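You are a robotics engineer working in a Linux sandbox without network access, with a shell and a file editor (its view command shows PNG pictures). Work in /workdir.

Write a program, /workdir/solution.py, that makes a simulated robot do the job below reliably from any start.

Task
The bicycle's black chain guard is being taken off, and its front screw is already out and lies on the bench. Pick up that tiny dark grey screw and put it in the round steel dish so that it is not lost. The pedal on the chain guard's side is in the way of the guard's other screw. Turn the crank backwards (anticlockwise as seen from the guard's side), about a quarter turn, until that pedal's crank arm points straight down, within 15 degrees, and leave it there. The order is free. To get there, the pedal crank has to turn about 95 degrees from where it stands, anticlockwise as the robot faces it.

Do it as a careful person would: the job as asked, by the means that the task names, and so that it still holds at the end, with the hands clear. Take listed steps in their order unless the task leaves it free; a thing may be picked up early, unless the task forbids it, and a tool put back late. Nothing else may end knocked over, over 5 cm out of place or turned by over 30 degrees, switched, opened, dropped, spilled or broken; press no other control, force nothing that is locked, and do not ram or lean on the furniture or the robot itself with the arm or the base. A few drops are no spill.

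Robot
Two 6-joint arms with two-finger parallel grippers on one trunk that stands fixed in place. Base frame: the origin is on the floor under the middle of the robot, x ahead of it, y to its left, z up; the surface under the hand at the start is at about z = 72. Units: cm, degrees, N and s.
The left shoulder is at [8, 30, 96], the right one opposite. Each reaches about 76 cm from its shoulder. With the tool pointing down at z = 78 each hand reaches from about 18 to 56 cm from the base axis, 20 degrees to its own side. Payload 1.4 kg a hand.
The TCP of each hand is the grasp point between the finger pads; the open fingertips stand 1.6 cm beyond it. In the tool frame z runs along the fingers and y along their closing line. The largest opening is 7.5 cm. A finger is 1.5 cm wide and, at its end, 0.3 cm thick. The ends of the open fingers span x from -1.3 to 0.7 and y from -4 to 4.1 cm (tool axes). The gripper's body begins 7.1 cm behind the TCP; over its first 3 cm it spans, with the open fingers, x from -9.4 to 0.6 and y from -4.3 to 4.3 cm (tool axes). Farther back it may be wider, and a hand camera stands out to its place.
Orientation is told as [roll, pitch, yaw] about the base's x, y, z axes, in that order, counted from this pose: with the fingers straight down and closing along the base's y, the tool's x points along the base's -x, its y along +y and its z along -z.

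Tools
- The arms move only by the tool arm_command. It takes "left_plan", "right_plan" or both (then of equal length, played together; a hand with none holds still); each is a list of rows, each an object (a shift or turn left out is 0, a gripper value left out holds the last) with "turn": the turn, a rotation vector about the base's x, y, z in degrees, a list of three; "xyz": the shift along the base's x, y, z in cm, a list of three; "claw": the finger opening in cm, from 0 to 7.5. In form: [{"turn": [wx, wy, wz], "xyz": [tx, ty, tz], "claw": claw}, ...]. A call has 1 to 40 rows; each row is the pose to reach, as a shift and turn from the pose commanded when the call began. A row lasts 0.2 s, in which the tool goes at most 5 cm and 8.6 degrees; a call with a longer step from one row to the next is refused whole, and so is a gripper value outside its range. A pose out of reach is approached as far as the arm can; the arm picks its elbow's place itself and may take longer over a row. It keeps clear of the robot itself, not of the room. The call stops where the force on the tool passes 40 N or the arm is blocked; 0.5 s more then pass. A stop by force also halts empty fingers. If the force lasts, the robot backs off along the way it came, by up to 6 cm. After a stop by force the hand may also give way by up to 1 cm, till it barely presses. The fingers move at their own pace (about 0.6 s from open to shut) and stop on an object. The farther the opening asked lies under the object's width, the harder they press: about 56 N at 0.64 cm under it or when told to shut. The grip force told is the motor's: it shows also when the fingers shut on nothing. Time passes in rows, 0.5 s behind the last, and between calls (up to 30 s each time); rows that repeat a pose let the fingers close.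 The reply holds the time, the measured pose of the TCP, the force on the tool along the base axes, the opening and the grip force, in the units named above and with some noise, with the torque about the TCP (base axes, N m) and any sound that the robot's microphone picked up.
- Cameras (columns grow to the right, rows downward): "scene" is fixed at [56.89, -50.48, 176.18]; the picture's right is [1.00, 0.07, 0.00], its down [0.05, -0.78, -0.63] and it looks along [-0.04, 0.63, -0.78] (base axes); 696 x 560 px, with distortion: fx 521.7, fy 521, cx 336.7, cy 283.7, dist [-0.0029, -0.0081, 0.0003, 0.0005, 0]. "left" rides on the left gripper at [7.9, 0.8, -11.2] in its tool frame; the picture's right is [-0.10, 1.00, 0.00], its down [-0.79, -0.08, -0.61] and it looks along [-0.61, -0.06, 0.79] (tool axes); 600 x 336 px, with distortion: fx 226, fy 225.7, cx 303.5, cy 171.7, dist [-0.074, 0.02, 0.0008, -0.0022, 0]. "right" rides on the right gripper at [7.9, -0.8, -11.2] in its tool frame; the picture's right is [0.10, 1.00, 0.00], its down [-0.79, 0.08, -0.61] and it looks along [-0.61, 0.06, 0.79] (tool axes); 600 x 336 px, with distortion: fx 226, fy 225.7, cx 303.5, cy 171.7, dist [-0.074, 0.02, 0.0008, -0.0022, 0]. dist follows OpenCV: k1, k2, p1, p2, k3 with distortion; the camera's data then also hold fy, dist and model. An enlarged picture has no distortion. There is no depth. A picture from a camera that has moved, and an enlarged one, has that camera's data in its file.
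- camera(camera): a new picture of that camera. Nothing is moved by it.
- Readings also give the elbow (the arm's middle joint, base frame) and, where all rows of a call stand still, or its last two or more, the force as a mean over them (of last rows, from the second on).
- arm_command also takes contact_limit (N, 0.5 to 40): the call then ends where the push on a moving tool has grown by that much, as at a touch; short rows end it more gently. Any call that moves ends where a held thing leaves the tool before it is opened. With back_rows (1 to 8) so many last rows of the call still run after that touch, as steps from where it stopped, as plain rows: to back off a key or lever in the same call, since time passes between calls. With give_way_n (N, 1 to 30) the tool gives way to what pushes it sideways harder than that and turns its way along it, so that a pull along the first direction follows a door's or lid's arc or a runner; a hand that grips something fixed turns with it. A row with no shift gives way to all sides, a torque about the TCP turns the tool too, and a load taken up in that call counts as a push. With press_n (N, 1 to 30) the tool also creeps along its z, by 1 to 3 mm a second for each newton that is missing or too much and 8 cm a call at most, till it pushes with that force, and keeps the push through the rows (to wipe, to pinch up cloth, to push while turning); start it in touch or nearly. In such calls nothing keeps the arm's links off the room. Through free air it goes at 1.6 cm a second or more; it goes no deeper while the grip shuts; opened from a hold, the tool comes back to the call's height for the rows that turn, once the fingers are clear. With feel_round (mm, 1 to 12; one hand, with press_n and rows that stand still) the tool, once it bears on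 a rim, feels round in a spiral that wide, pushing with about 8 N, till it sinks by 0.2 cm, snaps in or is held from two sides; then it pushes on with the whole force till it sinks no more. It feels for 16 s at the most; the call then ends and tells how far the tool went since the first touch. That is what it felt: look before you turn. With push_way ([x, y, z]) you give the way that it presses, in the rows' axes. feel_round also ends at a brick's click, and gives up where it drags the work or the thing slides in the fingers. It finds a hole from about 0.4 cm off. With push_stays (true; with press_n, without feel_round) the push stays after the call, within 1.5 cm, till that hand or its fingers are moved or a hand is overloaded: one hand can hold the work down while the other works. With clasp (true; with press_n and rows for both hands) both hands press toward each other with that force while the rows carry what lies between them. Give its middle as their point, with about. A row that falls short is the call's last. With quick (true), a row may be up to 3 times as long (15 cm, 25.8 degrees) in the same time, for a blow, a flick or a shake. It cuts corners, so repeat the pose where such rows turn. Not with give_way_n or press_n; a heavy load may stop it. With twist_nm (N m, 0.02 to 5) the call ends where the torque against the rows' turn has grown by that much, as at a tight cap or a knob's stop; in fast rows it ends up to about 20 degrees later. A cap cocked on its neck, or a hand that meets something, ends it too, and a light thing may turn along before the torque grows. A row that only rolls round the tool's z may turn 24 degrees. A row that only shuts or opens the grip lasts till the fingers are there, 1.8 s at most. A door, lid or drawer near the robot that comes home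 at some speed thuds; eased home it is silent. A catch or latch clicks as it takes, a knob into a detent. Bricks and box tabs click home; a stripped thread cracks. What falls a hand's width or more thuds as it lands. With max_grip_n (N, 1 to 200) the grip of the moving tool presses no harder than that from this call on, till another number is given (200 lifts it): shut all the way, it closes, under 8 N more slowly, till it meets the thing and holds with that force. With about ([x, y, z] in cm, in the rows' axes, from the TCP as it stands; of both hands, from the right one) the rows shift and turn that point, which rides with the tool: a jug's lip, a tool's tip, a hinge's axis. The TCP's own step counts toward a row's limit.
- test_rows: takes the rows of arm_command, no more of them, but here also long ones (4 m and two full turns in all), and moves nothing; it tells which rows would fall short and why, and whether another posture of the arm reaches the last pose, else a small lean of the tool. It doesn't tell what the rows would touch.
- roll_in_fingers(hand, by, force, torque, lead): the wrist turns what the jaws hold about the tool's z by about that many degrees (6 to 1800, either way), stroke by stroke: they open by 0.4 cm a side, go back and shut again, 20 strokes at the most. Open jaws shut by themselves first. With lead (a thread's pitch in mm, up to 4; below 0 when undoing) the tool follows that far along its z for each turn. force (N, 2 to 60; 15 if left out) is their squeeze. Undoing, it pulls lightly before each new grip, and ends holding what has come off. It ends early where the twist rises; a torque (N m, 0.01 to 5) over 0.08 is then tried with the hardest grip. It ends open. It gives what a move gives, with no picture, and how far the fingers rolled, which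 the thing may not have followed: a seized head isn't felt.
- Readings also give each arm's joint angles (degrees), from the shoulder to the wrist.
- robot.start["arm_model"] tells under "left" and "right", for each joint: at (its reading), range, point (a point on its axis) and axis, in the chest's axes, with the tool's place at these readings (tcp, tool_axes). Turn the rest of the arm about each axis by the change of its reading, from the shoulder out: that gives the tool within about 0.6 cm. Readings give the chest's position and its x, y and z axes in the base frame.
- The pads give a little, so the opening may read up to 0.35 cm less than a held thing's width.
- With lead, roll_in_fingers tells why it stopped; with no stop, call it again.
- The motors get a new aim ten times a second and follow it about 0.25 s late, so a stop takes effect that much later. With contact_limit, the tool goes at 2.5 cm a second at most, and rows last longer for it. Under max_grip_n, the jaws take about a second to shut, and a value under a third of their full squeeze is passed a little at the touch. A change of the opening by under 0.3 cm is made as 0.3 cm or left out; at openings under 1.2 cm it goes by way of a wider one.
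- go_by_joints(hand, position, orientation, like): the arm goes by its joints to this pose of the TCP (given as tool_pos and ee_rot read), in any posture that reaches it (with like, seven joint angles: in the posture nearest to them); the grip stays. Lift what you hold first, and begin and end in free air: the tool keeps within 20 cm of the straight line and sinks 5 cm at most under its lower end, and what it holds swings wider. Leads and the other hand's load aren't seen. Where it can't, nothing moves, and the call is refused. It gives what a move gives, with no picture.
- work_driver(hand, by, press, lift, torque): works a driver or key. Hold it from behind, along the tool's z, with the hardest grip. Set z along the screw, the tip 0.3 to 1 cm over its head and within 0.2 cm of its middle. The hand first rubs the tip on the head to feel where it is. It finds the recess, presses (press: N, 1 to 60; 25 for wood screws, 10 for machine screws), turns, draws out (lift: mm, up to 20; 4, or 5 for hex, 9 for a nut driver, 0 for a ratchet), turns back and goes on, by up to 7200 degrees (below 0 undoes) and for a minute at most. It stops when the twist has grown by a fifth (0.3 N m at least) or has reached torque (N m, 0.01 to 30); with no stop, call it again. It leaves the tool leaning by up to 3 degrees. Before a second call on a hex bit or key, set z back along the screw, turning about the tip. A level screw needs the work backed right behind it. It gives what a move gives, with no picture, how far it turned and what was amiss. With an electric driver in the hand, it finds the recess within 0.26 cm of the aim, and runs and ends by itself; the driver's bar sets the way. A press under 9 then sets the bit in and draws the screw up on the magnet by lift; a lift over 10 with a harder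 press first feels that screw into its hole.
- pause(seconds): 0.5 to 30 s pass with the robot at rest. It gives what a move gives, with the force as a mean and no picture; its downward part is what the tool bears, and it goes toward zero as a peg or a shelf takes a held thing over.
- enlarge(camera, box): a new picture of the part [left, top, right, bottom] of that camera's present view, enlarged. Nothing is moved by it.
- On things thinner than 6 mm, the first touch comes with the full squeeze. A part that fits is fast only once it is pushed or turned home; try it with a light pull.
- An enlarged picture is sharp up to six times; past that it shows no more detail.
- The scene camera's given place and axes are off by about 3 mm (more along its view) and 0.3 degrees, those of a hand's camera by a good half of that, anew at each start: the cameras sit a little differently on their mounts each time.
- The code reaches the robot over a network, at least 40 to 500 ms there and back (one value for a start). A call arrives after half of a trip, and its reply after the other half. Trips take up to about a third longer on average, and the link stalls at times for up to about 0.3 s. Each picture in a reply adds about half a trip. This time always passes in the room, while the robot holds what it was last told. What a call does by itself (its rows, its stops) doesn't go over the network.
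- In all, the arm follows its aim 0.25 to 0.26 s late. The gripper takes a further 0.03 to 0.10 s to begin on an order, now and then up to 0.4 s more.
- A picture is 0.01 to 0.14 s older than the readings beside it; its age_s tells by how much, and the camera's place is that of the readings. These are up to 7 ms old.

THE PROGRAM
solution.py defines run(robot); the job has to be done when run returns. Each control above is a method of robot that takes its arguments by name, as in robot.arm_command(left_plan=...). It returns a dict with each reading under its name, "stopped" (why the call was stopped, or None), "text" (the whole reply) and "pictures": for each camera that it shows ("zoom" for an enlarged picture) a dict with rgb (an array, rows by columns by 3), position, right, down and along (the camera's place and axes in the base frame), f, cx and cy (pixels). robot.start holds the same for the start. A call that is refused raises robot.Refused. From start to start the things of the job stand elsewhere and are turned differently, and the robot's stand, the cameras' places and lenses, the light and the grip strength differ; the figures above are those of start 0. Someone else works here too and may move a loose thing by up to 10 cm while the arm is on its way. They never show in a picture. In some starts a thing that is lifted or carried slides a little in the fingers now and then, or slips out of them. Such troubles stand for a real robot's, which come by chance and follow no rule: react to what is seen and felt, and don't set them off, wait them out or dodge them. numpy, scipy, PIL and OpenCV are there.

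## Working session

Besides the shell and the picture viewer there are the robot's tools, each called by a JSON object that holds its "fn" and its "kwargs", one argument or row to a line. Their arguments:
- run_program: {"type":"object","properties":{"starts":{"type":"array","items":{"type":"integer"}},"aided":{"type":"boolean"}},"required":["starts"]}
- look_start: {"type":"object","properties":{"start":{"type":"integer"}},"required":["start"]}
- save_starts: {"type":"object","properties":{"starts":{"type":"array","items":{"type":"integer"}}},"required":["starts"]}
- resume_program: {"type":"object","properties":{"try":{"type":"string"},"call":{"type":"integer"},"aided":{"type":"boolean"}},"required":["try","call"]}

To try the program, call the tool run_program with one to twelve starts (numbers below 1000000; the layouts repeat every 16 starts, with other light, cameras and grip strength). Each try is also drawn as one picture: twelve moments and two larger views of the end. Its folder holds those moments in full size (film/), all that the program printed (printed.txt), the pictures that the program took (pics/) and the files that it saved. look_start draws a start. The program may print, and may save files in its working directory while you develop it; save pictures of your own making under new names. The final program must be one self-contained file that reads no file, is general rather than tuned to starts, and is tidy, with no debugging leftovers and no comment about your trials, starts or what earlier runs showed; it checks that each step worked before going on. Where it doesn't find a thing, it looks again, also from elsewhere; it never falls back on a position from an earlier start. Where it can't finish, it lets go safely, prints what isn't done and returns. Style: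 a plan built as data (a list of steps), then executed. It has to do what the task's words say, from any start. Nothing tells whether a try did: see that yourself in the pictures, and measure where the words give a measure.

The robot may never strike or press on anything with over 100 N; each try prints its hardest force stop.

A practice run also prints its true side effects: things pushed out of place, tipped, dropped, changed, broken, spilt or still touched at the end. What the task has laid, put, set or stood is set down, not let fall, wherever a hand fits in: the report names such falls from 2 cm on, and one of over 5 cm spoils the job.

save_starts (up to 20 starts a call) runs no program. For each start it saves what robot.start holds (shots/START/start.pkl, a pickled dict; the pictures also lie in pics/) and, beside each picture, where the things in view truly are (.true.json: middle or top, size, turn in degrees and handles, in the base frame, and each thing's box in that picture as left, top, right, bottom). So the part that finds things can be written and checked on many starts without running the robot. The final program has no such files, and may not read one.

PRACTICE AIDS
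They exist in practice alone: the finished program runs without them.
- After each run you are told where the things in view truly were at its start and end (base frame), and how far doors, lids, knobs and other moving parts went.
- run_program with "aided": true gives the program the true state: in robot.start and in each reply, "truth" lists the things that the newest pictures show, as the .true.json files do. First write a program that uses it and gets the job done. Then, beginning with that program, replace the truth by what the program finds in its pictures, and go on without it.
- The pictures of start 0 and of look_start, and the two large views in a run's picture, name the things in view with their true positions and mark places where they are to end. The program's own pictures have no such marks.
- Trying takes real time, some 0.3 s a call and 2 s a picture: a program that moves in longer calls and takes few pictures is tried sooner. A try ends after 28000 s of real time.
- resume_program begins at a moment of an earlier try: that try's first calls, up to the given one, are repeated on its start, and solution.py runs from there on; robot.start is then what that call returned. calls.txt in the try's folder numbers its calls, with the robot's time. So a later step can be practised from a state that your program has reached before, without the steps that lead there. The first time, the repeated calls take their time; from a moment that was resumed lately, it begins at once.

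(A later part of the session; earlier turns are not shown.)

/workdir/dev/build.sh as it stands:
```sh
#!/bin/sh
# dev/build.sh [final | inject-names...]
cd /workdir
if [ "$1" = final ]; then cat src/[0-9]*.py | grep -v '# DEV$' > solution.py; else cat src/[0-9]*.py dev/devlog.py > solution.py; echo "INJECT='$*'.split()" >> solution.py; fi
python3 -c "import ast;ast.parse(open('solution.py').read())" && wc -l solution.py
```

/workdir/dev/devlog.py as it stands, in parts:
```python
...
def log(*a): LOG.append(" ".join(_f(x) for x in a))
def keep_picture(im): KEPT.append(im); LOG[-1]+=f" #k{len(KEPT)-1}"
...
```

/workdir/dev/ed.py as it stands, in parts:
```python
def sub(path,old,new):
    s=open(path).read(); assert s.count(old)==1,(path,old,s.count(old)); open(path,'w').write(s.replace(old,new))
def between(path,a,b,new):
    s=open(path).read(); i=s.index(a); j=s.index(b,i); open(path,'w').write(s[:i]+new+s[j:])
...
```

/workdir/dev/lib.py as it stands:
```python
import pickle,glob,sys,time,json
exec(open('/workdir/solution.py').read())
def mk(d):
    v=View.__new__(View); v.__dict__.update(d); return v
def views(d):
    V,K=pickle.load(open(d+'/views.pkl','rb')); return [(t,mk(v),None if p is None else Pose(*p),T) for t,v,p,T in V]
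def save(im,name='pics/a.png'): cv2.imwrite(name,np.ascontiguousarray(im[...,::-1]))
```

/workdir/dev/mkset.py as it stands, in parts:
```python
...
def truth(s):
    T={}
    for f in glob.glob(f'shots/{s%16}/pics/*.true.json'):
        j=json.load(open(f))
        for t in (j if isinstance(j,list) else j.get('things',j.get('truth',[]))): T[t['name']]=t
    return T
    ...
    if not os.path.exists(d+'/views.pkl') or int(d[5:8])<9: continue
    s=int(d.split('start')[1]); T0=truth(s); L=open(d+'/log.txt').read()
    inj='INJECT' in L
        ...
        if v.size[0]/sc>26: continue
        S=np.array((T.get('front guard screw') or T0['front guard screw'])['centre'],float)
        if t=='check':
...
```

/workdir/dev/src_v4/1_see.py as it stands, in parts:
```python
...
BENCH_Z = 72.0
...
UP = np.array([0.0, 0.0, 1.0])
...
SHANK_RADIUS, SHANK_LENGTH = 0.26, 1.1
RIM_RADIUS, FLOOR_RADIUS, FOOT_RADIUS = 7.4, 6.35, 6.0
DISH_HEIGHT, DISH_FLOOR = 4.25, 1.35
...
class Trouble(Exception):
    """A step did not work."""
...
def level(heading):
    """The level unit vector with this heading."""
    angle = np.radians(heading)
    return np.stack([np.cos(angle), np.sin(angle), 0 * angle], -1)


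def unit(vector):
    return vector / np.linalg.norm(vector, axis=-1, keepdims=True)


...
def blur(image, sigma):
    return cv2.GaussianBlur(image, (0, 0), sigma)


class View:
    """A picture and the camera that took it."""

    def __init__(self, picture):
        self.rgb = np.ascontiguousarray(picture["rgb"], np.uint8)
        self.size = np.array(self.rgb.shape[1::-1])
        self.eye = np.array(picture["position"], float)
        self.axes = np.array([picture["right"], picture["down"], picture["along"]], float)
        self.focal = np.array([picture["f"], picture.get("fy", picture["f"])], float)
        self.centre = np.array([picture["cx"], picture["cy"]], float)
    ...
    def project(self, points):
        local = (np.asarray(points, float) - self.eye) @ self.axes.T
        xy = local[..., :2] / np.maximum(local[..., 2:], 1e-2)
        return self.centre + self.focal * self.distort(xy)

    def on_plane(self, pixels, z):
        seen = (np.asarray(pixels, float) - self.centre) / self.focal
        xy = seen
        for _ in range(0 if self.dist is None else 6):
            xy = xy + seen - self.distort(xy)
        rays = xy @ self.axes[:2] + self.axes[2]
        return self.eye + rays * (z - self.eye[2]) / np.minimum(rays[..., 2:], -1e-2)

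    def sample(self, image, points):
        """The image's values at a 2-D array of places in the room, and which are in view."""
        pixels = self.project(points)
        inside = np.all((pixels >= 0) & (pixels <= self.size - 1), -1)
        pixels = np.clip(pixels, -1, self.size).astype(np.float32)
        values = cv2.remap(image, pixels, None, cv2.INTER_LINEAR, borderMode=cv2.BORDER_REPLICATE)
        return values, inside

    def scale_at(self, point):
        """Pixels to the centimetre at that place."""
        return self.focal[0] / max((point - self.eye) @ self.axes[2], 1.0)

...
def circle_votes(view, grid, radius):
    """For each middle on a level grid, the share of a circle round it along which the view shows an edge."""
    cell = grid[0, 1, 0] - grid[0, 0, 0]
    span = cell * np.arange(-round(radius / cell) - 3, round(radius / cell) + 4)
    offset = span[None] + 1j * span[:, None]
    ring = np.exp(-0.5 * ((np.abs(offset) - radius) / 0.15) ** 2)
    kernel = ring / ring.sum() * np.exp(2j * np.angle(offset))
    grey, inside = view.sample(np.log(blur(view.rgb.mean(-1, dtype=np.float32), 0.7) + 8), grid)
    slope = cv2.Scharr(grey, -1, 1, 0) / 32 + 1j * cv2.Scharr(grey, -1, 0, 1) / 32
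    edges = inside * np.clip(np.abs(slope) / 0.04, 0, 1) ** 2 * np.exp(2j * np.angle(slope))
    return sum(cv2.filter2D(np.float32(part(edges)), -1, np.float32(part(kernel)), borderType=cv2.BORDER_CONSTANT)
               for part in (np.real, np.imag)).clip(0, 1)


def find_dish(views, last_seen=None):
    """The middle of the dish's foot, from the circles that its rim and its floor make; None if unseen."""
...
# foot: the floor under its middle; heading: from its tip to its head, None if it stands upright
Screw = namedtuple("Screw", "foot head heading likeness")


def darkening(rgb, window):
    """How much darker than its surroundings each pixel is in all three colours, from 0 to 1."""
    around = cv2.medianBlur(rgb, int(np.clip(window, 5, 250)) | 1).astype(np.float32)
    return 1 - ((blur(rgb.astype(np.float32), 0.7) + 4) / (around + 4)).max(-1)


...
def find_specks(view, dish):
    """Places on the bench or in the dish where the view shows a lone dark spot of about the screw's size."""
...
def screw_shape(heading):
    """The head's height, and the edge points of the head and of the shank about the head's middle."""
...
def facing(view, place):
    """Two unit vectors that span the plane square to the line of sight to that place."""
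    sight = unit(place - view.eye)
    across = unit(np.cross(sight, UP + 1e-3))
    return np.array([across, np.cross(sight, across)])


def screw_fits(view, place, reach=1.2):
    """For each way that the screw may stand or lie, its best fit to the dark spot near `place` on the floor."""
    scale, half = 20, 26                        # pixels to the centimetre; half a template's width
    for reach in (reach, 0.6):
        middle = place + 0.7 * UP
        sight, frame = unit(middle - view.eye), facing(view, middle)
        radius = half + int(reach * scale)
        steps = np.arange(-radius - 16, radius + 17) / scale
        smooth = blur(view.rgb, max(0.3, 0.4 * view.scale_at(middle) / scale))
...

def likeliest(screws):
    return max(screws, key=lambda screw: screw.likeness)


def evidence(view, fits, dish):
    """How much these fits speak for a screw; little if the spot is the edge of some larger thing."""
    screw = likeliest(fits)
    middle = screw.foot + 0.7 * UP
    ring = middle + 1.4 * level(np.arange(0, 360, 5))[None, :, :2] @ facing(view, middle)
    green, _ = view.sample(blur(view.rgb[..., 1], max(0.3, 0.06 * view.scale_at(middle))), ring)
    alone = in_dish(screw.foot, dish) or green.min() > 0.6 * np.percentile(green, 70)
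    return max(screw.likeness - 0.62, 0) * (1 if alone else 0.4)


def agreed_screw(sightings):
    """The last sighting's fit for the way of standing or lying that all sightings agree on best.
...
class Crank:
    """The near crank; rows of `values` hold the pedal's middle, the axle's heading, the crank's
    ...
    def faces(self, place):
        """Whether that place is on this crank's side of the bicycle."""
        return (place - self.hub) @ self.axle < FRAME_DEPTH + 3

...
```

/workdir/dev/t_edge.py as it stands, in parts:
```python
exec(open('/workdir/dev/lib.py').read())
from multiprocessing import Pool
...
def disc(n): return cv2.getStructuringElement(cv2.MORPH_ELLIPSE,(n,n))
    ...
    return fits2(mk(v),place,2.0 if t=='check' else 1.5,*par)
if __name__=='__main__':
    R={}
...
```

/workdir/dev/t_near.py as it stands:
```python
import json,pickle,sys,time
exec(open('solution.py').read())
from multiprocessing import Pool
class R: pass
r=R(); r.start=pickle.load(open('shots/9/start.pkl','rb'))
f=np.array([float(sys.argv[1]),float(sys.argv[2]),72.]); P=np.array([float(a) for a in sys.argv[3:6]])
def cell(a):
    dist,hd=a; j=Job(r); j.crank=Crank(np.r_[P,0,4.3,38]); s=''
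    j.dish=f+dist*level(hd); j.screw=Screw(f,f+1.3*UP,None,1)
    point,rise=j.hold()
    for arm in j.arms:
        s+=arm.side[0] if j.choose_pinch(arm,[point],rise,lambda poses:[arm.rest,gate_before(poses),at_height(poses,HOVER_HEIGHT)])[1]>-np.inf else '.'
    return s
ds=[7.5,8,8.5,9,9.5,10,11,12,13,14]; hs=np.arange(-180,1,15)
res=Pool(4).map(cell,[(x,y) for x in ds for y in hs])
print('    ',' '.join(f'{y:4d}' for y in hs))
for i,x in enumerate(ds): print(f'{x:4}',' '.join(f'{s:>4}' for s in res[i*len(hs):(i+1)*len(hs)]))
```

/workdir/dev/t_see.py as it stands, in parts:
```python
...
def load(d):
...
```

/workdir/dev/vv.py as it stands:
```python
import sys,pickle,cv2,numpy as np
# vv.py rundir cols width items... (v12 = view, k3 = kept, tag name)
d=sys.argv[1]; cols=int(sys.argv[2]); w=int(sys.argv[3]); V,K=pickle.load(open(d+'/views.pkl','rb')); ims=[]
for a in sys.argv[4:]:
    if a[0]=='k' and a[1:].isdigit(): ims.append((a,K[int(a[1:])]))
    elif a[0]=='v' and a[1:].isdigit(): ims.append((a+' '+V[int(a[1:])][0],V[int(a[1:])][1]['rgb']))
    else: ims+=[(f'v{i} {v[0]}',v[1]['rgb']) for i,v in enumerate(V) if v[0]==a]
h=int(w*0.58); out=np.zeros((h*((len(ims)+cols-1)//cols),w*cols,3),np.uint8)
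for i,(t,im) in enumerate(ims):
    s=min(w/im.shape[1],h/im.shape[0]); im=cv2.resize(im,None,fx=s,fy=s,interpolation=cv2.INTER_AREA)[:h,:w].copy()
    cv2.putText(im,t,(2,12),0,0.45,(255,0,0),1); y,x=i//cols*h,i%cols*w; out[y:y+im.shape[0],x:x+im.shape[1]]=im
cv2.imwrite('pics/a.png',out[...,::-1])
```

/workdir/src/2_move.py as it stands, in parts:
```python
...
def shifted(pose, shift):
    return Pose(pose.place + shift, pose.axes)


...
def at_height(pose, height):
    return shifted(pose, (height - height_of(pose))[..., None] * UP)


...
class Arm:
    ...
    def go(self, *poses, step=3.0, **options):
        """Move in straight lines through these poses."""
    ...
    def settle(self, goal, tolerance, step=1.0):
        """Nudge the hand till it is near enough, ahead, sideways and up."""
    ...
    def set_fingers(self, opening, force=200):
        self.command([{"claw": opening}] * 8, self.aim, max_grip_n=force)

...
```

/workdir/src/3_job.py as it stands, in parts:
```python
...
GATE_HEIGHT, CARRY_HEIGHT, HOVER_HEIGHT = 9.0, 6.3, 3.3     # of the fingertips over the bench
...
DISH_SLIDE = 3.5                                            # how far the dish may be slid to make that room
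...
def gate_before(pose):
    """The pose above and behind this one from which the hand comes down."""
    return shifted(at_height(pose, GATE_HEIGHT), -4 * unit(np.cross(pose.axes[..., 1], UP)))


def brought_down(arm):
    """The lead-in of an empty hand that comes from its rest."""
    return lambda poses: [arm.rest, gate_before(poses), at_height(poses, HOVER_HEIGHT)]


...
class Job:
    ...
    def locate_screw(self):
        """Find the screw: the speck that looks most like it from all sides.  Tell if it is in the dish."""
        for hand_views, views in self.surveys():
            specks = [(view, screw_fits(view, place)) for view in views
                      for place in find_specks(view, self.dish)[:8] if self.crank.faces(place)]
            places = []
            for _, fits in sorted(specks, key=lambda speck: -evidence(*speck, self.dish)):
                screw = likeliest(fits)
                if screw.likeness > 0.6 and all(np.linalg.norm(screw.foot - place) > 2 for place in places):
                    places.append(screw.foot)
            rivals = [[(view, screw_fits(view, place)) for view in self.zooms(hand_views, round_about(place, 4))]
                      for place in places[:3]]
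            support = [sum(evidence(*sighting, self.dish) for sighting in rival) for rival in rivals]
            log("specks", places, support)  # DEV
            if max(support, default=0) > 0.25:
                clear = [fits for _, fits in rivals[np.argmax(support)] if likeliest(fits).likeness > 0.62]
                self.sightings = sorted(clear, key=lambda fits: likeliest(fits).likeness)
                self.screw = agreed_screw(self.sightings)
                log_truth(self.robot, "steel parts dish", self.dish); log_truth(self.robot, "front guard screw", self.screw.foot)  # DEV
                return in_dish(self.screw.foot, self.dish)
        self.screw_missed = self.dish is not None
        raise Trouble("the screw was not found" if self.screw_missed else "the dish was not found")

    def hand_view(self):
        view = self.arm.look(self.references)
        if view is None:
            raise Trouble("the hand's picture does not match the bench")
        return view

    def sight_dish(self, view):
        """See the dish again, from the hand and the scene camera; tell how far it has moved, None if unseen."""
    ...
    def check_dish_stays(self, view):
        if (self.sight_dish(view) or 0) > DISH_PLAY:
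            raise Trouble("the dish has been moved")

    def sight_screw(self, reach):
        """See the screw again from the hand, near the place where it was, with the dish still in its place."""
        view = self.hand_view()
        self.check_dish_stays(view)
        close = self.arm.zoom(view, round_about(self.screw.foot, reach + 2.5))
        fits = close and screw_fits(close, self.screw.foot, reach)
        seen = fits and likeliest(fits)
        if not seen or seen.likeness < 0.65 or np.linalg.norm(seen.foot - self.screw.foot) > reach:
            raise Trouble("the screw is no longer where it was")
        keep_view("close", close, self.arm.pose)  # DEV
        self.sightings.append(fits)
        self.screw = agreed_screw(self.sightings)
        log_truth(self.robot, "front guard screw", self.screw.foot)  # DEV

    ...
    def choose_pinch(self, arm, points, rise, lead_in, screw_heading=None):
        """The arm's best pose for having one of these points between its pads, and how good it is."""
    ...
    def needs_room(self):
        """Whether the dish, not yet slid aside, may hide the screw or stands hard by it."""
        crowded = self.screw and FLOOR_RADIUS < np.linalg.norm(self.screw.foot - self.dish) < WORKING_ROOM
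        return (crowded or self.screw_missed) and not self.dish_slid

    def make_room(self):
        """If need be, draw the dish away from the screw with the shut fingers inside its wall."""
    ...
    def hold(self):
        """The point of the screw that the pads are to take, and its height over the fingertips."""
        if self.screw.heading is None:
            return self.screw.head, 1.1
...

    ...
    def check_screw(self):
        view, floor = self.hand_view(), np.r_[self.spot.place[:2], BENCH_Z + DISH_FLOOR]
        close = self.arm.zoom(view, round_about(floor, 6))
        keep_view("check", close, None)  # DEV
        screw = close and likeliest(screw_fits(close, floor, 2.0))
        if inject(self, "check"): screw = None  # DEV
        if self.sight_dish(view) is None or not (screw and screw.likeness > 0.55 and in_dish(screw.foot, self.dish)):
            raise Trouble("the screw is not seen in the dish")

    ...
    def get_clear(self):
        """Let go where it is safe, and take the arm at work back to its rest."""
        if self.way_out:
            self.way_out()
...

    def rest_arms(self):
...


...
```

View /workdir/pics/a.png

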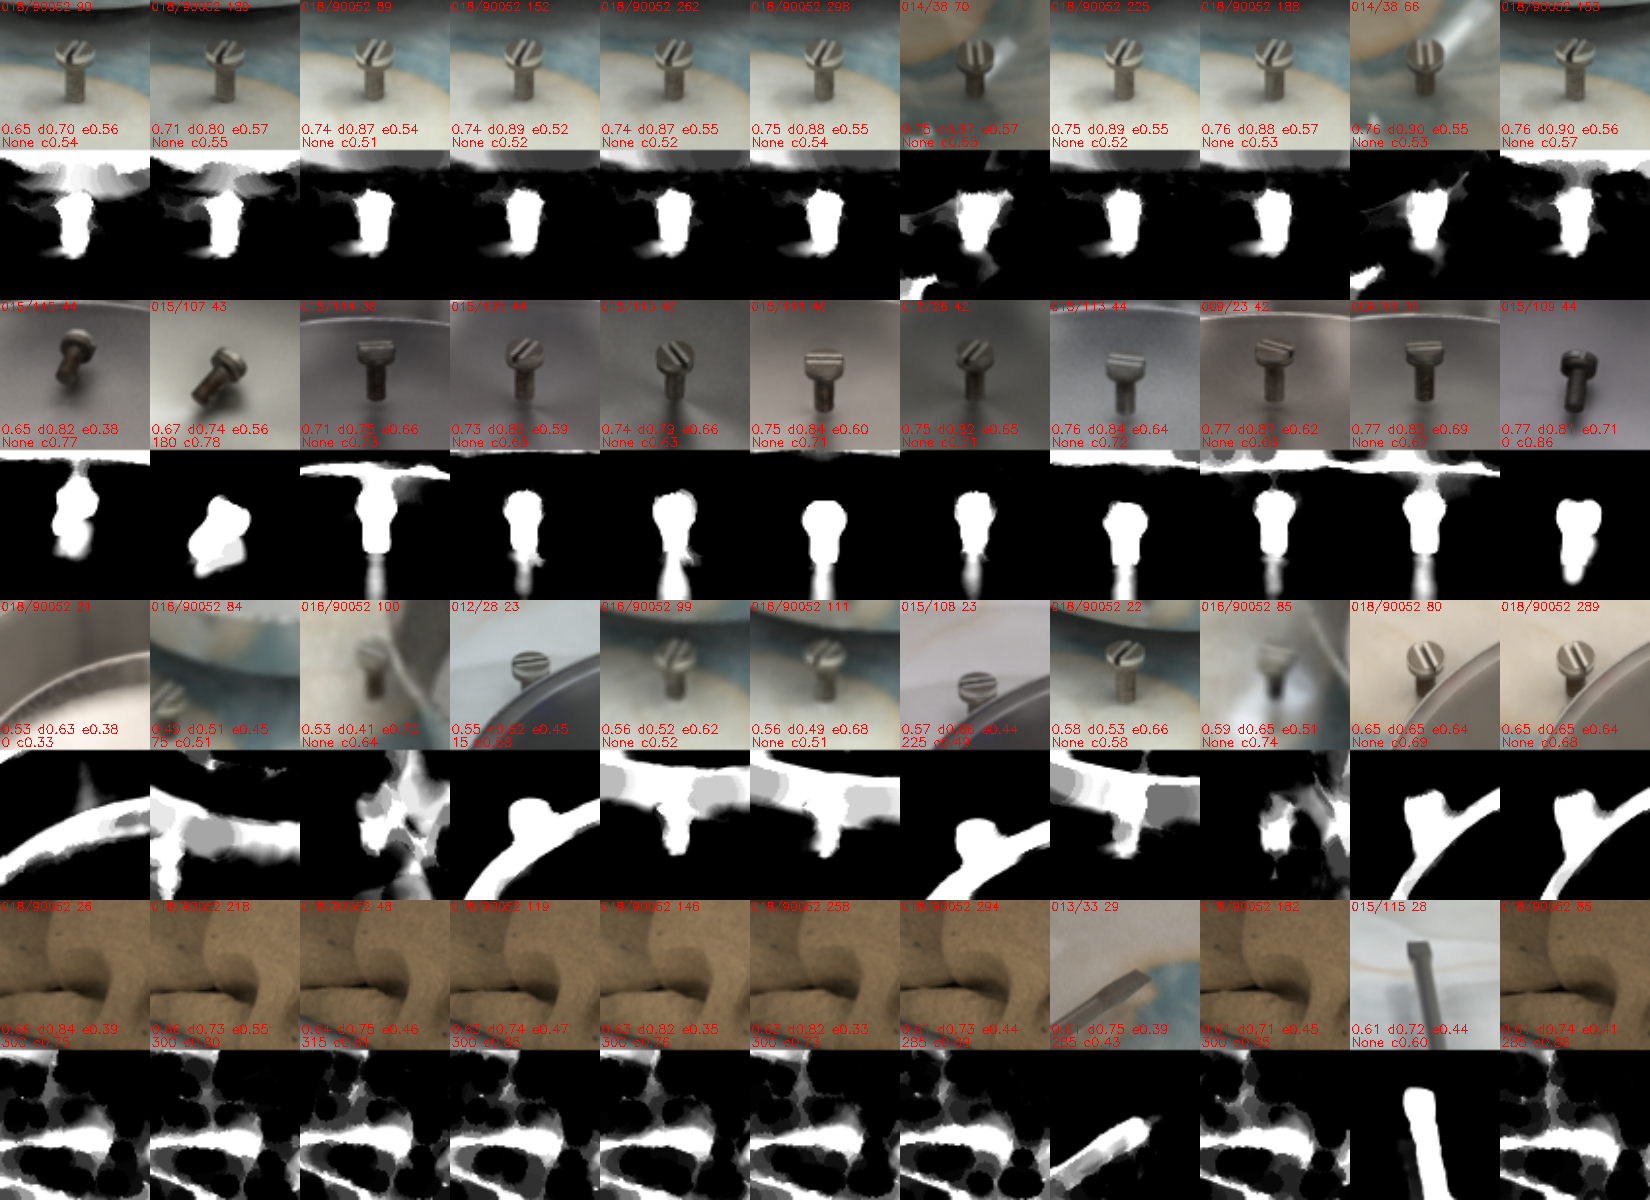

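```bash
cd /workdir; cat dev/ed.py; python3 - <<'EOF'
exec(open('dev/ed.py').read())
sub(S,'''class View:
''','''def disc(width):
    return cv2.getStructuringElement(cv2.MORPH_ELLIPSE, (width, width))


def edges_of(image, clear=None):
    """The image's slopes, squared as complex numbers so that an edge counts alike from either side.

    With `clear`, all slopes from that steepness on count as 1."""
    slope = (cv2.Scharr(image, -1, 1, 0) + 1j * cv2.Scharr(image, -1, 0, 1)) / 32
    edges = np.atleast_3d(slope ** 2).mean(-1)
    return edges / np.maximum(np.abs(edges), clear ** 2) if clear else edges


class View:
''')
sub(S,'''    slope = cv2.Scharr(grey, -1, 1, 0) / 32 + 1j * cv2.Scharr(grey, -1, 0, 1) / 32
    edges = inside * np.clip(np.abs(slope) / 0.04, 0, 1) ** 2 * np.exp(2j * np.angle(slope))
''','''    edges = inside * edges_of(grey, 0.04)
''')
s=open(S).read()
a=s.index('def screw_fits('); b=s.index('def likeliest(')
s=s[:a]+'''def standing_out(crop, contrast):
    """How much each pixel belongs to a small thing that is dark, or sharply drawn like the shiny head."""
    dark = cv2.morphologyEx(np.clip((contrast - 0.12) / 0.22, 0, 1), cv2.MORPH_CLOSE, disc(7))
    grey = np.log(crop.mean(-1, dtype=np.float32) + 8)
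    sharp = np.clip((np.abs(blur(grey, 0.7) - blur(grey, 2)) - 0.03) / 0.04, 0, 1)
    sharp = cv2.erode(cv2.morphologyEx(sharp, cv2.MORPH_CLOSE, disc(9)), disc(3))
    chequer = np.float32(0.12 * (np.indices(dark.shape).sum(0) % 2))    # makes faint spots fit badly
    return np.maximum(cv2.morphologyEx(dark, cv2.MORPH_TOPHAT, disc(25)), sharp) + chequer


def silhouette_fit(spots, edges, silhouette):
    """How well a silhouette matches the spots by its area and the edges by its outline, at each shift."""
    outline = edges_of(silhouette)
    layers = [np.float32(np.dstack([field.real, field.imag])) for field in (edges, outline / np.abs(outline).sum())]
    return (0.6 * cv2.matchTemplate(spots, silhouette, cv2.TM_CCOEFF_NORMED)
            + 0.4 * cv2.matchTemplate(*layers, cv2.TM_CCORR))


def screw_fits(view, place, reach=1.2):
    """For each way that the screw may stand or lie, its best fit to the spot near `place` on the floor."""
    scale, half = 20, 26                        # pixels to the centimetre; half a template's width
    inner = np.s_[16:-16, 16:-16]
    for reach in (reach, 0.6):
        middle = place + 0.7 * UP
        sight, frame = unit(middle - view.eye), facing(view, middle)
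        radius = half + int(reach * scale)
        steps = np.arange(-radius - 16, radius + 17) / scale
        smooth = blur(view.rgb, max(0.3, 0.4 * view.scale_at(middle) / scale))
        crop, _ = view.sample(smooth, middle + np.stack(np.meshgrid(steps, steps), -1) @ frame)
        contrast = darkening(crop, 3.2 * scale)
        spots = standing_out(crop, contrast)[inner]
        edges = edges_of(np.log(blur(np.float32(crop), 0.8) + 8), 0.03)[inner]
        fits = []
        for heading in [None, *range(0, 360, 15)]:
            height, parts = screw_shape(heading)
            head = height * UP + (0 if heading is None else SHANK_LENGTH / 2 * level(heading))
            template = np.zeros((2 * half + 1,) * 2, np.uint8)
            for part in parts:
                rays = place + head + part - view.eye
                flat = rays * ((middle - view.eye) @ sight / (rays @ sight))[:, None] @ frame.T
                hull = cv2.convexHull(np.int32(np.rint(8 * (flat * scale + half))))
                cv2.fillConvexPoly(template, hull, 255, shift=3)
            _, likeness, _, corner = cv2.minMaxLoc(silhouette_fit(spots, edges, blur(np.float32(template), 1.0)))
            through = middle + (np.array(corner) + half - radius) / scale @ frame
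            foot = view.on_plane(view.project(through), middle[2]) - 0.7 * UP
            fits.append(Screw(foot, foot + head, heading, likeness))
        place = likeliest(fits).foot
    darkest = contrast[inner][radius - 12:radius + 13, radius - 12:radius + 13].max()
    log("fit", likeliest(fits)[::2], likeliest(fits).likeness, "standing", fits[0].likeness, "contrast", darkest)  # DEV
    keep_picture(np.hstack([crop[inner], np.uint8(np.dstack([spots * 225] * 3))]))  # DEV
    return fits if darkest > 0.42 else [fit._replace(likeness=0.0) for fit in fits]


'''+s[b:]
open(S,'w').write(s)
sub(S,"max(screw.likeness - 0.62, 0)","max(screw.likeness - DOUBTFUL, 0)")
sub(S,'''Screw = namedtuple("Screw", "foot head heading likeness")
''','''Screw = namedtuple("Screw", "foot head heading likeness")
DOUBTFUL = 0.55                                 # a likeness up to this says nothing
''')
sub(J,"""            places = []
""","""            places = [self.screw.foot] if self.screw else []
""")
sub(J,"if screw.likeness > 0.6 and all(","if screw.likeness > DOUBTFUL - 0.05 and all(")
sub(J,"for place in places[:3]]","for place in places[:4]]")
sub(J,"likeliest(fits).likeness > 0.62]","likeliest(fits).likeness > DOUBTFUL]")
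sub(J,"seen.likeness < 0.65 or","seen.likeness < DOUBTFUL or")
sub(J,"screw.likeness > 0.55 and in_dish","screw.likeness > DOUBTFUL and in_dish")
EOF
dev/build.sh; cat > dev/t_locate.py <<'EOF'
# offline: survey-stage rank of the true screw, and support of each rival group
exec(open('/workdir/dev/lib.py').read())
import os
from multiprocessing import Pool
cv2.setNumThreads(1)
def truth(s):
    T={}
    for f in glob.glob(f'shots/{s%16}/pics/*.true.json'):
        j=json.load(open(f))
        for t in (j if isinstance(j,list) else j.get('things',j.get('truth',[]))): T[t['name']]=t
    return T
def one(d):
    s=int(d.split('start')[1]); T0=truth(s); V=views(d); L=open(d+'/log.txt').read().split('\n'); out=[]; i=0
    cr=[l for l in L if l.startswith('crank [')][0]; crank=Crank([float(x) for x in cr[7:cr.index(']')].split()])
    while i<len(V):
        if V[i][0]!='survey': i+=1; continue
        sv=[]
        while i<len(V) and V[i][0]=='survey': sv.append(V[i][1]); T=V[i][3]; i+=1
        S=np.array((T.get('front guard screw') or T0['front guard screw'])['centre'],float)
        dish=find_dish(sv)
        if dish is None: continue
        specks=[(v,screw_fits(v,p)) for v in sv for p in find_specks(v,dish)[:8] if crank.faces(p)]
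        places=[]; top=[]
        for v,f in sorted(specks,key=lambda s:-evidence(*s,dish)):
            b=likeliest(f)
            if b.likeness>DOUBTFUL-0.05 and all(np.linalg.norm(b.foot-p)>2 for p in places): places.append(b.foot); top.append(b.likeness)
        rank=[(k,round(top[k],2)) for k,p in enumerate(places) if np.linalg.norm((p-S)[:2])<2]
        groups=[]
        while i<len(V) and V[i][0]=='zoom':
            v=V[i][1]; i+=1; c=v.on_plane(v.size/2,BENCH_Z+0.9)-0.9*UP
            if v.size[0]/v.scale_at(c)>30: continue
            if groups and np.linalg.norm(groups[-1][0]-c)<3.5: groups[-1][1].append(v)
            else: groups.append((c,[v]))
        sp=[l for l in L if l.startswith('specks')]
        res=[]
        for c,vs in groups:
            true=np.linalg.norm((c-S)[:2])<3
            p=c
            if true: p=np.r_[S[:2],BENCH_Z+(DISH_FLOOR if S[2]>73.4 else 0)]
            F=[screw_fits(v,p) for v in vs]
            res.append(('T' if true else 'f')+'%.2f'%sum(evidence(v,f,dish) for v,f in zip(vs,F))+(str(agreed_screw(F).heading)[0] if true else ''))
        out.append(f"r{rank}/{len(places)} "+' '.join(res))
    return d[5:]+' '+' | '.join(out)
if __name__=='__main__':
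    ds=[d for d in sorted(glob.glob('runs/0*')) if os.path.exists(d+'/views.pkl') and int(d[5:8])>=int(sys.argv[1])]
    with Pool(2) as P:
        for r in P.imap(one,ds): print(r,flush=True)
EOF
time python3 dev/t_locate.py 9
```

```text
def sub(path,old,new):
    s=open(path).read(); assert s.count(old)==1,(path,old,s.count(old)); open(path,'w').write(s.replace(old,new))
def between(path,a,b,new):
    s=open(path).read(); i=s.index(a); j=s.index(b,i); open(path,'w').write(s[:i]+new+s[j:])
S,M,J='src/1_see.py','src/2_move.py','src/3_job.py'
1211 solution.py
009_start17 r[(0, 0.9)]/2 T1.02N f0.00 f0.00
009_start18 r[(0, 0.89)]/1 T1.01N
009_start19 r[(0, 0.92)]/2 T1.03N f0.00 f0.00
009_start20 r[(0, 0.92)]/3 T1.02N f0.01 f0.00
009_start23 r[(0, 0.92)]/5 T1.01N f0.00 f0.00
009_start24 r[(0, 0.92)]/2 T1.04N f0.00 f0.00
012_start21 r[(0, 0.91)]/3 T1.01N f0.00 f0.00 f0.00
012_start25 r[(0, 0.91)]/3 T0.90N f0.00 f0.00
012_start26 r[(0, 0.88)]/3 T1.04N f0.00 f0.00 f0.00
012_start27 r[(0, 0.92)]/5 T0.89N f0.00 f0.09
012_start28 r[(0, 0.9)]/3 T0.64N f0.00 f0.00 f0.00
012_start31 r[(0, 0.91)]/1 T1.05N f0.00
012_start35 r[(0, 0.91)]/2 T1.05N f0.00 f0.00
013_start32 r[(0, 0.87)]/3 T0.94N f0.00 f0.00 f0.00 | r[(0, 0.81)]/1 T0.761 f0.00 | r[]/0  | r[(0, 0.87)]/1 T0.531
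013_start33 r[(0, 0.92)]/2 T1.04N f0.00 f0.00 f0.02 | r[(0, 0.92)]/1 T0.772 f0.00 f0.00 | r[]/1  | r[(0, 0.88)]/1 T0.531 f0.00 f0.00
013_start34 r[(0, 0.9)]/2 T0.98N f0.02 | r[(0, 0.91)]/2 T0.792 f0.01 f0.00 | r[]/1  | r[(0, 0.9)]/2 T0.531 f0.00
013_start36 r[(0, 0.92)]/3 T1.01N f0.00 f0.00 | r[(0, 0.88)]/3 T0.98N f0.05 f0.00 | r[(0, 0.89)]/1 T0.733 f0.00 f0.00 | r[]/0  | r[(0, 0.85)]/2 T0.603 f0.00 f0.00
014_start37 r[(0, 0.92)]/2 T1.03N f0.00 f0.01 f0.00 | r[(0, 0.87)]/1 T0.733 f0.00 f0.00
014_start38 r[(0, 0.9)]/3 T0.68N f0.04 f0.00 | r[(0, 0.82)]/1 T0.93N
014_start39 r[(0, 0.91)]/2 T1.03N f0.00 f0.00 | r[(0, 0.93)]/1 T0.793 f0.00 f0.00
015_start104 r[(0, 0.91)]/3 T1.04N f0.00 f0.00 | r[(0, 0.92)]/2 T1.03N f0.01 f0.00
015_start105 r[(0, 0.88)]/2 T0.90N f0.00 f0.00 f0.01
015_start106 r[(0, 0.89)]/4 T1.01N f0.00 f0.00
015_start107 r[(0, 0.92)]/4 T1.03N f0.00 f0.00
015_start108 r[(0, 0.89)]/2 T0.65N f0.00 f0.00 f0.00
015_start109 r[(0, 0.92)]/1 T1.02N f0.00 f0.00
015_start110 r[(0, 0.92)]/3 T1.05N f0.04 f0.00 f0.00
015_start111 r[(0, 0.93)]/3 T0.96N f0.00 f0.02
015_start112 r[(0, 0.88)]/4 T0.95N f0.00 f0.00
015_start113 r[(0, 0.91)]/2 T1.02N f0.00 f0.00
015_start114 r[(0, 0.9)]/1 T0.99N
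015_start115 r[(0, 0.91)]/2 T1.06N f0.00 f0.00 f0.01
017_start90052 r[(0, 0.91)]/3 T1.03N f0.00 f0.00
018_start90052 r[(0, 0.68)]/3 T0.13N f0.11 f0.02 | r[]/2 f0.06 f0.06 | r[(1, 0.56)]/2 f0.03 | r[(0, 0.8)]/3 f0.06 T0.42N f0.06 | r[(0, 0.9)]/2 T0.50N f0.03 | r[(0, 0.91)]/3 T0.47N f0.09 f0.02 | r[(0, 0.83)]/3 T0.44N f0.06 f0.05 | r[(0, 0.92)]/3 T0.50N f0.04 f0.00 | r[(0, 0.9)]/4 T0.48N f0.00 f0.08 | r[(0, 0.83)]/3 f0.05 T0.44N f0.08
real	1m35.052s
user	2m36.403s
sys	0m2.659s
```

```bash
cd /workdir; python3 - <<'EOF'
exec(open('dev/ed.py').read())
between(J,"    def make_room(self):","    def hold(self):",'''    def make_room(self):
        """If need be, put the shut fingers into the dish and draw it away from the screw by its wall."""
        if not self.needs_room():
            return
        away = unit((self.dish - (self.screw.foot if self.screw else self.crank.hub)) * [1, 1, 0])
        target = self.dish + DISH_SLIDE * away
        self.arm = min(self.arms, key=lambda arm: np.linalg.norm(target + FOOT_RADIUS * away - arm.base))
        inside = self.dish + 2 * away + (DISH_FLOOR + 2.2) * UP
        pose, rating = self.choose_pinch(self.arm, [inside], 1.0, brought_down(self.arm))
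        if rating == -np.inf:
            self.dish_slid = True
            raise Trouble("no arm can slide the dish aside")
        self.rest_arms()
        self.arm.set_fingers(0, force=7)
        self.way_out = self.withdraw
        self.arm.go(gate_before(pose), at_height(pose, CARRY_HEIGHT), step=2.0)
        self.check_dish_stays(self.hand_view())
        self.arm.settle(pose, [0.6, 0.6, 0.4])
        self.dish_slid = True
        for _ in range(4):
            pose = shifted(pose, ((target - self.dish) @ away) * away)
            self.arm.settle(pose, [0.4, 0.4, 0.7], step=0.5)
            if self.sight_dish(self.hand_view()) is None:
                raise Trouble("the dish was lost from sight")
            if (target - self.dish) @ away < 0.6:
                return self.get_clear()
        raise Trouble("the dish did not slide aside")

''')
EOF
dev/build.sh; python3 dev/t_near.py 53.1 3.1 54.8 18 107.1 | tail -7; python3 dev/t_near.py 55.7 -8.6 59.8 23 107.1 | tail -6; python3 dev/t_map.py stand 54.8 13 107.1; python3 dev/t_map.py dish 54.8 13 107.1
```

```text
1214 solution.py
   9   ..   ..   ..   ..   ..   ..   ..   ..   ..   l.   lr   lr   lr
 9.5   ..   ..   ..   ..   ..   ..   ..   ..   l.   lr   lr   lr   lr
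  10   lr   l.   lr   lr   .r   ..   ..   l.   lr   lr   lr   lr   lr
  11   lr   lr   lr   lr   lr   lr   lr   lr   lr   lr   lr   lr   lr
  12   lr   lr   lr   lr   lr   lr   lr   lr   lr   lr   lr   lr   lr
  13   lr   lr   lr   lr   lr   lr   lr   lr   lr   lr   lr   lr   lr
  14   lr   lr   lr   lr   lr   lr   lr   lr   lr   lr   lr   lr   lr
 9.5   .r   .r   .r   .r   ..   l.   l.   lr   lr   lr   lr   lr   lr
  10   .r   .r   .r   .r   lr   lr   lr   lr   lr   lr   lr   lr   lr
  11   .r   lr   lr   lr   lr   lr   lr   lr   lr   lr   lr   lr   lr
  12   lr   lr   lr   lr   lr   lr   lr   lr   lr   lr   lr   lr   lr
  13   lr   lr   lr   lr   lr   lr   lr   lr   lr   lr   lr   lr   lr
  14   lr   lr   lr   lr   lr   lr   lr   lr   lr   lr   lr   lr   lr
     20  15  10   5   0  -5 -10 -15 -20 -25 -30 -35
78    ..  ..  ..  ..  ..  ..  ..  ..  ..  ..  ..  ..
75    ..  ..  ..  ..  ..  ..  ..  ..  ..  ..  ..  ..
72    ..  ..  ..  ..  ..  ..  ..  ..  ..  ..  ..  ..
69    ..  ..  ..  ..  ..  ..  ..  ..  ..  ..  ..  ..
66    ..  ..  ..  ..  ..  ..  ..  ..  .r  .r  ..  ..
63    l.  l.  ..  lr  lr  lr  .r  .r  .r  .r  .r  ..
60    l.  l.  lr  lr  lr  lr  lr  .r  .r  .r  .r  .r
57    l.  lr  lr  lr  lr  lr  lr  lr  .r  .r  .r  .r
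54    l.  lr  lr  lr  lr  lr  lr  lr  .r  .r  .r  .r
51    lr  lr  lr  lr  lr  lr  lr  lr  lr  .r  .r  .r
48    lr  lr  lr  lr  lr  lr  lr  lr  lr  lr  .r  .r
45    lr  lr  lr  lr  lr  lr  lr  lr  lr  lr  .r  .r
42    lr  lr  lr  lr  lr  lr  lr  lr  lr  lr  .r  .r
39    lr  lr  lr  lr  lr  lr  lr  lr  lr  lr  lr  .r
36    lr  lr  lr  lr  lr  lr  lr  lr  lr  lr  lr  .r
     20  15  10   5   0  -5 -10 -15 -20 -25 -30 -35
78    ..  ..  ..  ..  ..  ..  ..  ..  ..  ..  ..  ..
75    ..  ..  ..  ..  ..  ..  ..  ..  ..  ..  ..  ..
72    ..  ..  ..  ..  ..  ..  ..  ..  ..  ..  ..  ..
69    ..  ..  ..  ..  ..  ..  ..  ..  ..  ..  ..  ..
66    l.  l.  ..  .r  .r  lr  .r  .r  .r  .r  .r  ..
63    l.  l.  .r  .r  .r  lr  lr  .r  .r  .r  .r  .r
60    l.  l.  lr  .r  lr  lr  lr  .r  .r  .r  .r  .r
57    l.  l.  lr  lr  lr  lr  lr  lr  .r  .r  .r  .r
54    l.  lr  lr  lr  lr  lr  lr  lr  lr  .r  .r  .r
51    lr  lr  lr  lr  lr  lr  lr  lr  lr  .r  .r  .r
48    lr  lr  lr  lr  lr  lr  lr  lr  lr  .r  .r  .r
45    lr  lr  lr  lr  lr  lr  lr  lr  lr  lr  .r  .r
42    lr  lr  lr  lr  lr  lr  lr  lr  lr  lr  .r  .r
39    lr  lr  lr  lr  lr  lr  lr  lr  lr  lr  .r  .r
36    lr  lr  lr  lr  lr  lr  lr  lr  lr  lr  lr  .r
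```

{"fn": "resume_program", "kwargs": {
  "try": "runs/016_start90052",
  "call": 48,
  "aided": true
}}

```text
start 90052: the program ran to its end; ended at 404 s after 221 calls; force stops 0; side effects: none; picture: runs/020_start90052/film.png
truly, at the start (base frame, cm): front guard screw middle [53.1, 3.1, 72.7], turned 112.0 degrees; steel parts dish middle [53.3, -9.2, 74.1], turned 174.0 degrees; pedal crank middle [68.4, 0.1, 105.8], turned to 44.0 degrees (shut 0.0, open 360.0); flat screwdriver middle [43.4, -27.4, 73.1], turned -60.0 degrees; right pedal middle [54.8, 18.0, 107.1], turned to -0.0 degrees (shut 0.0, open 360.0); brown rag middle [67.2, 36.2, 73.5], its own corners [[72.3, 38.5, 72.1], [69.8, 46.2, 72.0], [65.0, 37.9, 72.1], [73.1, 31.1, 72.1]], 25% lying open; bicycle stand middle [69.9, 48.4, 88.6], turned to -0.0 degrees (shut 0.0, open 72.0); rear brake stirrup middle [69.5, 14.6, 105.3], slid to -0.0 (shut 0.0, open 0.4); rear sprocket middle [65.2, 50.2, 111.2], turned to 105.5 degrees (shut 0.0, open 360.0); chain guard middle [64.5, 14.0, 111.3], turned -90.0 degrees; lower bell crank middle [67.2, -6.2, 110.0], turned to -0.0 degrees (shut -1.0, open 5.0); rear wheel middle [69.9, 50.1, 111.2], turned to 0.0 degrees (shut 0.0, open 360.0); pliers handle middle [78.7, 23.6, 72.9], turned to -0.0 degrees (shut -13.0, open 22.0); front wheel middle [65.3, -61.6, 106.2], turned to 0.9 degrees (shut 0.0, open 360.0)
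truly, at the end (base frame, cm): front guard screw middle [58.5, -4.3, 74.1], turned 132.0 degrees; steel parts dish middle [58.8, -4.3, 74.1], turned 173.0 degrees; pedal crank middle [68.4, 0.1, 105.8], turned to -49.5 degrees (shut 0.0, open 360.0); flat screwdriver middle [43.4, -27.4, 73.1], turned -60.0 degrees; rear guard bracket middle [63.6, 24.2, 111.0], turned to -0.0 degrees (shut 0.0, open 0.0); rear guard screw middle [63.3, 23.4, 112.7], turned -90.0 degrees; right pedal middle [54.7, 0.4, 88.0], turned to 97.6 degrees (shut 0.0, open 360.0); stand catch middle [61.8, 53.6, 109.2], turned to -0.0 degrees (shut 0.0, open 90.0)
truly, parts that move: pedal crank turns from 0 (shut) to 360 (open) degrees: 44 at the start, -49.5 to 44 on the way, -49.5 at the end; right pedal turns from 0 (shut) to 360 (open) degrees: -0 at the start, -0 to 97.6 on the way, 97.6 at the end; bicycle stand turns from 0 (shut) to 72 (open) degrees: -0 at the start, -0 to -0 on the way, -0 at the end; rear brake stirrup slides from 0 (shut) to 4 (open) mm: -0 at the start, -0 to -0 on the way, -0 at the end; rear sprocket turns from 0 (shut) to 360 (open) degrees: 105.5 at the start, -118.7 to 105.7 on the way, -118.7 at the end; lower bell crank turns from -1 (shut) to 5 (open) degrees: -0 at the start, -0 to -0 on the way, -0 at the end; rear wheel turns from 0 (shut) to 360 (open) degrees: 0 at the start, 0 to 1.2 on the way, 1.2 at the end; pliers handle turns from -13 (shut) to 22 (open) degrees: -0 at the start, -0 to -0 on the way, -0 at the end
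Trying to put the screw in the dish: the screw was not found.
Trying to put the screw in the dish: the dish was lost from sight.
The screw is in the dish and the crank points down.
```

```bash
cd /workdir; awk '/STEP make_room/{n++} n==2' runs/020_start90052/log.txt | grep -v "^fit\|^cranks" | tr -s ' ' | cut -c1-170 | head -48; python3 dev/sum.py runs/020_start90052
```

```text
STEP make_room
pinch right [58.16 -5.43 75.55] swing -16.00 tilt 40.00 rating 1.90 bend 60.85 room 2.53
 l 169 [ 24. 30.1 100.06] toe 26.40 lag [-0. -0.1 -0.06] F [2 0 2] w 7.51 
 r 172 [ 24.07 -30.04 100.45] toe 26.79 lag [-0.07 0.04 -0.45] F [2 2 2] w 2.48 
 r 176 [ 24.09 -30.02 100.41] toe 26.75 lag [-0.09 0.02 -0.41] F [1 0 0] w 0.00 
 r 182 [57.56 -5.4 80.83] toe 7.23 lag [-0.01 -0.13 -0.92] F [ 0 0 -1] w 0.00 
look right [[ 0.12 0.3 -0.03] [ 0.4 -0.39 0.03]]
 view 70 right
 view 71 zoom
 view 72 dish
dish 57.20 -3.80 [0.71 0.58] [0.32 0.54]
TRUTH steel parts dish error [-0.7 -0.3 -2.1] true [57.90 -3.50 74.10] 0
 r 186 [57.79 -5.6 76.46] toe 2.86 lag [-0.25 -0.05 -1.21] F [-2 0 3] w 0.00 
 r 188 [59.08 -8.27 75.64] toe 2.03 lag [ 0.19 -0.06 -0.69] F [-6 -1 2] w 0.00 
 r 190 [59.74 -8.13 76.35] toe 2.75 lag [-0.03 -0.2 -0.88] F [-6 -2 1] w 0.00 
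look right [[ 0.04 0.05 -0. ] [0.03 0.05 0.03]]
 view 73 right
 view 74 zoom
 view 75 dish
dish 57.00 -4.00 [0.51 0.48] [0.31 0.45]
TRUTH steel parts dish error [-0.9 -0.5 -2.1] true [57.90 -3.50 74.10] 0
 r 195 [60.8 -9.46 76.2 ] toe 2.60 lag [ 0.64 -1.73 -0.92] F [-7 0 3] w 0.00 
 r 196 [ 61.68 -10.16 76.3 ] toe 2.70 lag [ 0.42 -1.63 -1.07] F [-9 0 2] w 0.00 
 r 197 [ 61.7 -10.15 76.31] toe 2.71 lag [ 0.19 -1.64 -1.22] F [0 2 2] w 0.00 
 r 199 [ 61.78 -10.23 76.2 ] toe 2.61 lag [-0.13 -1.56 -1.26] F [1 3 1] w 0.00 
 r 200 [ 61.73 -10.33 75.82] toe 2.23 lag [-0.4 -1.46 -0.93] F [5 2 0] w 0.00 
 r 201 [ 61.42 -10.46 75.91] toe 2.32 lag [-0.35 -1.33 -0.68] F [4 4 0] w 0.00 
look right [[-0.37 0.19 0.1 ] [-0.17 0.21 0.06]]
 view 76 right
 view 77 zoom
 view 78 dish
dish 58.40 -7.00 [0. 0.44] [0.26 0.30]
TROUBLE the dish was lost from sight
STEP get_clear
 r 210 [ 24.04 -29.98 100.13] toe 26.48 lag [-0.04 -0.02 -0.13] F [ 2 1 -1] w 0.00 
STEP map_bench
 l 211 [23.96 30.05 99.94] toe 26.28 lag [ 0.04 -0.05 0.06] F [1 0 0] w 7.51 
 r 213 [ 24.04 -29.98 100.14] toe 26.49 lag [-0.04 -0.02 -0.14] F [ 1 0 -1] w 0.00 
 l 216 [ 32.94 34.11 101.81] toe 28.10 lag [ 0.06 -0.11 0.19] F [-3 0 -3] w 7.51 
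 r 218 [ 32.89 -34.01 102.34] toe 28.63 lag [ 0.11 0.01 -0.34] F [-4 0 -3] w 0.00 
look left [[-0.05 0.02 0.27] [-0.03 -0.04 0.46]]
 view 79 left
look right [[-0.25 -0.89 0.79] [-0.01 0.09 0.16]]
 view 80 right
 view 81 reference
 view 82 reference
 view 83 reference
 view 84 reference
020_start90052 crank 4,35,20,19,19 | sure [0.13 0.01 0.07] | sure [0.06 0.06 0.06] | sure [0.08 0.05] | !!TROUBLE the screw was not found
     | crank 5,36,21,13,23 | !!TROUBLE the dish was lost from sight
     | crank 4,34,18,16,21 | sure [0.21 0.03 0.00] | sure [0.41 0.11 0.01 0.00] | D[.55 .8 ] [.32 .61] | agreed 5 standing 3.25 lying 2.01 240 | n4 miss [ 0.05 -0. 0.06] toe 0.13  | w 0.92 | left swing 16.00 tilt 42.50 rating 1.80 bend 43.79 room 2.69 | D[.67 .68] [.28 .53] | down n4 toe 1.49 | chk 0.73 | crank 4,36,20,19,19 | crank -89,41,23,31,28
```

```bash
cd /workdir; python3 dev/vv.py runs/020_start90052 3 560 v70 v73 v76 v72 v75 v78
```

```text
(no output)
```

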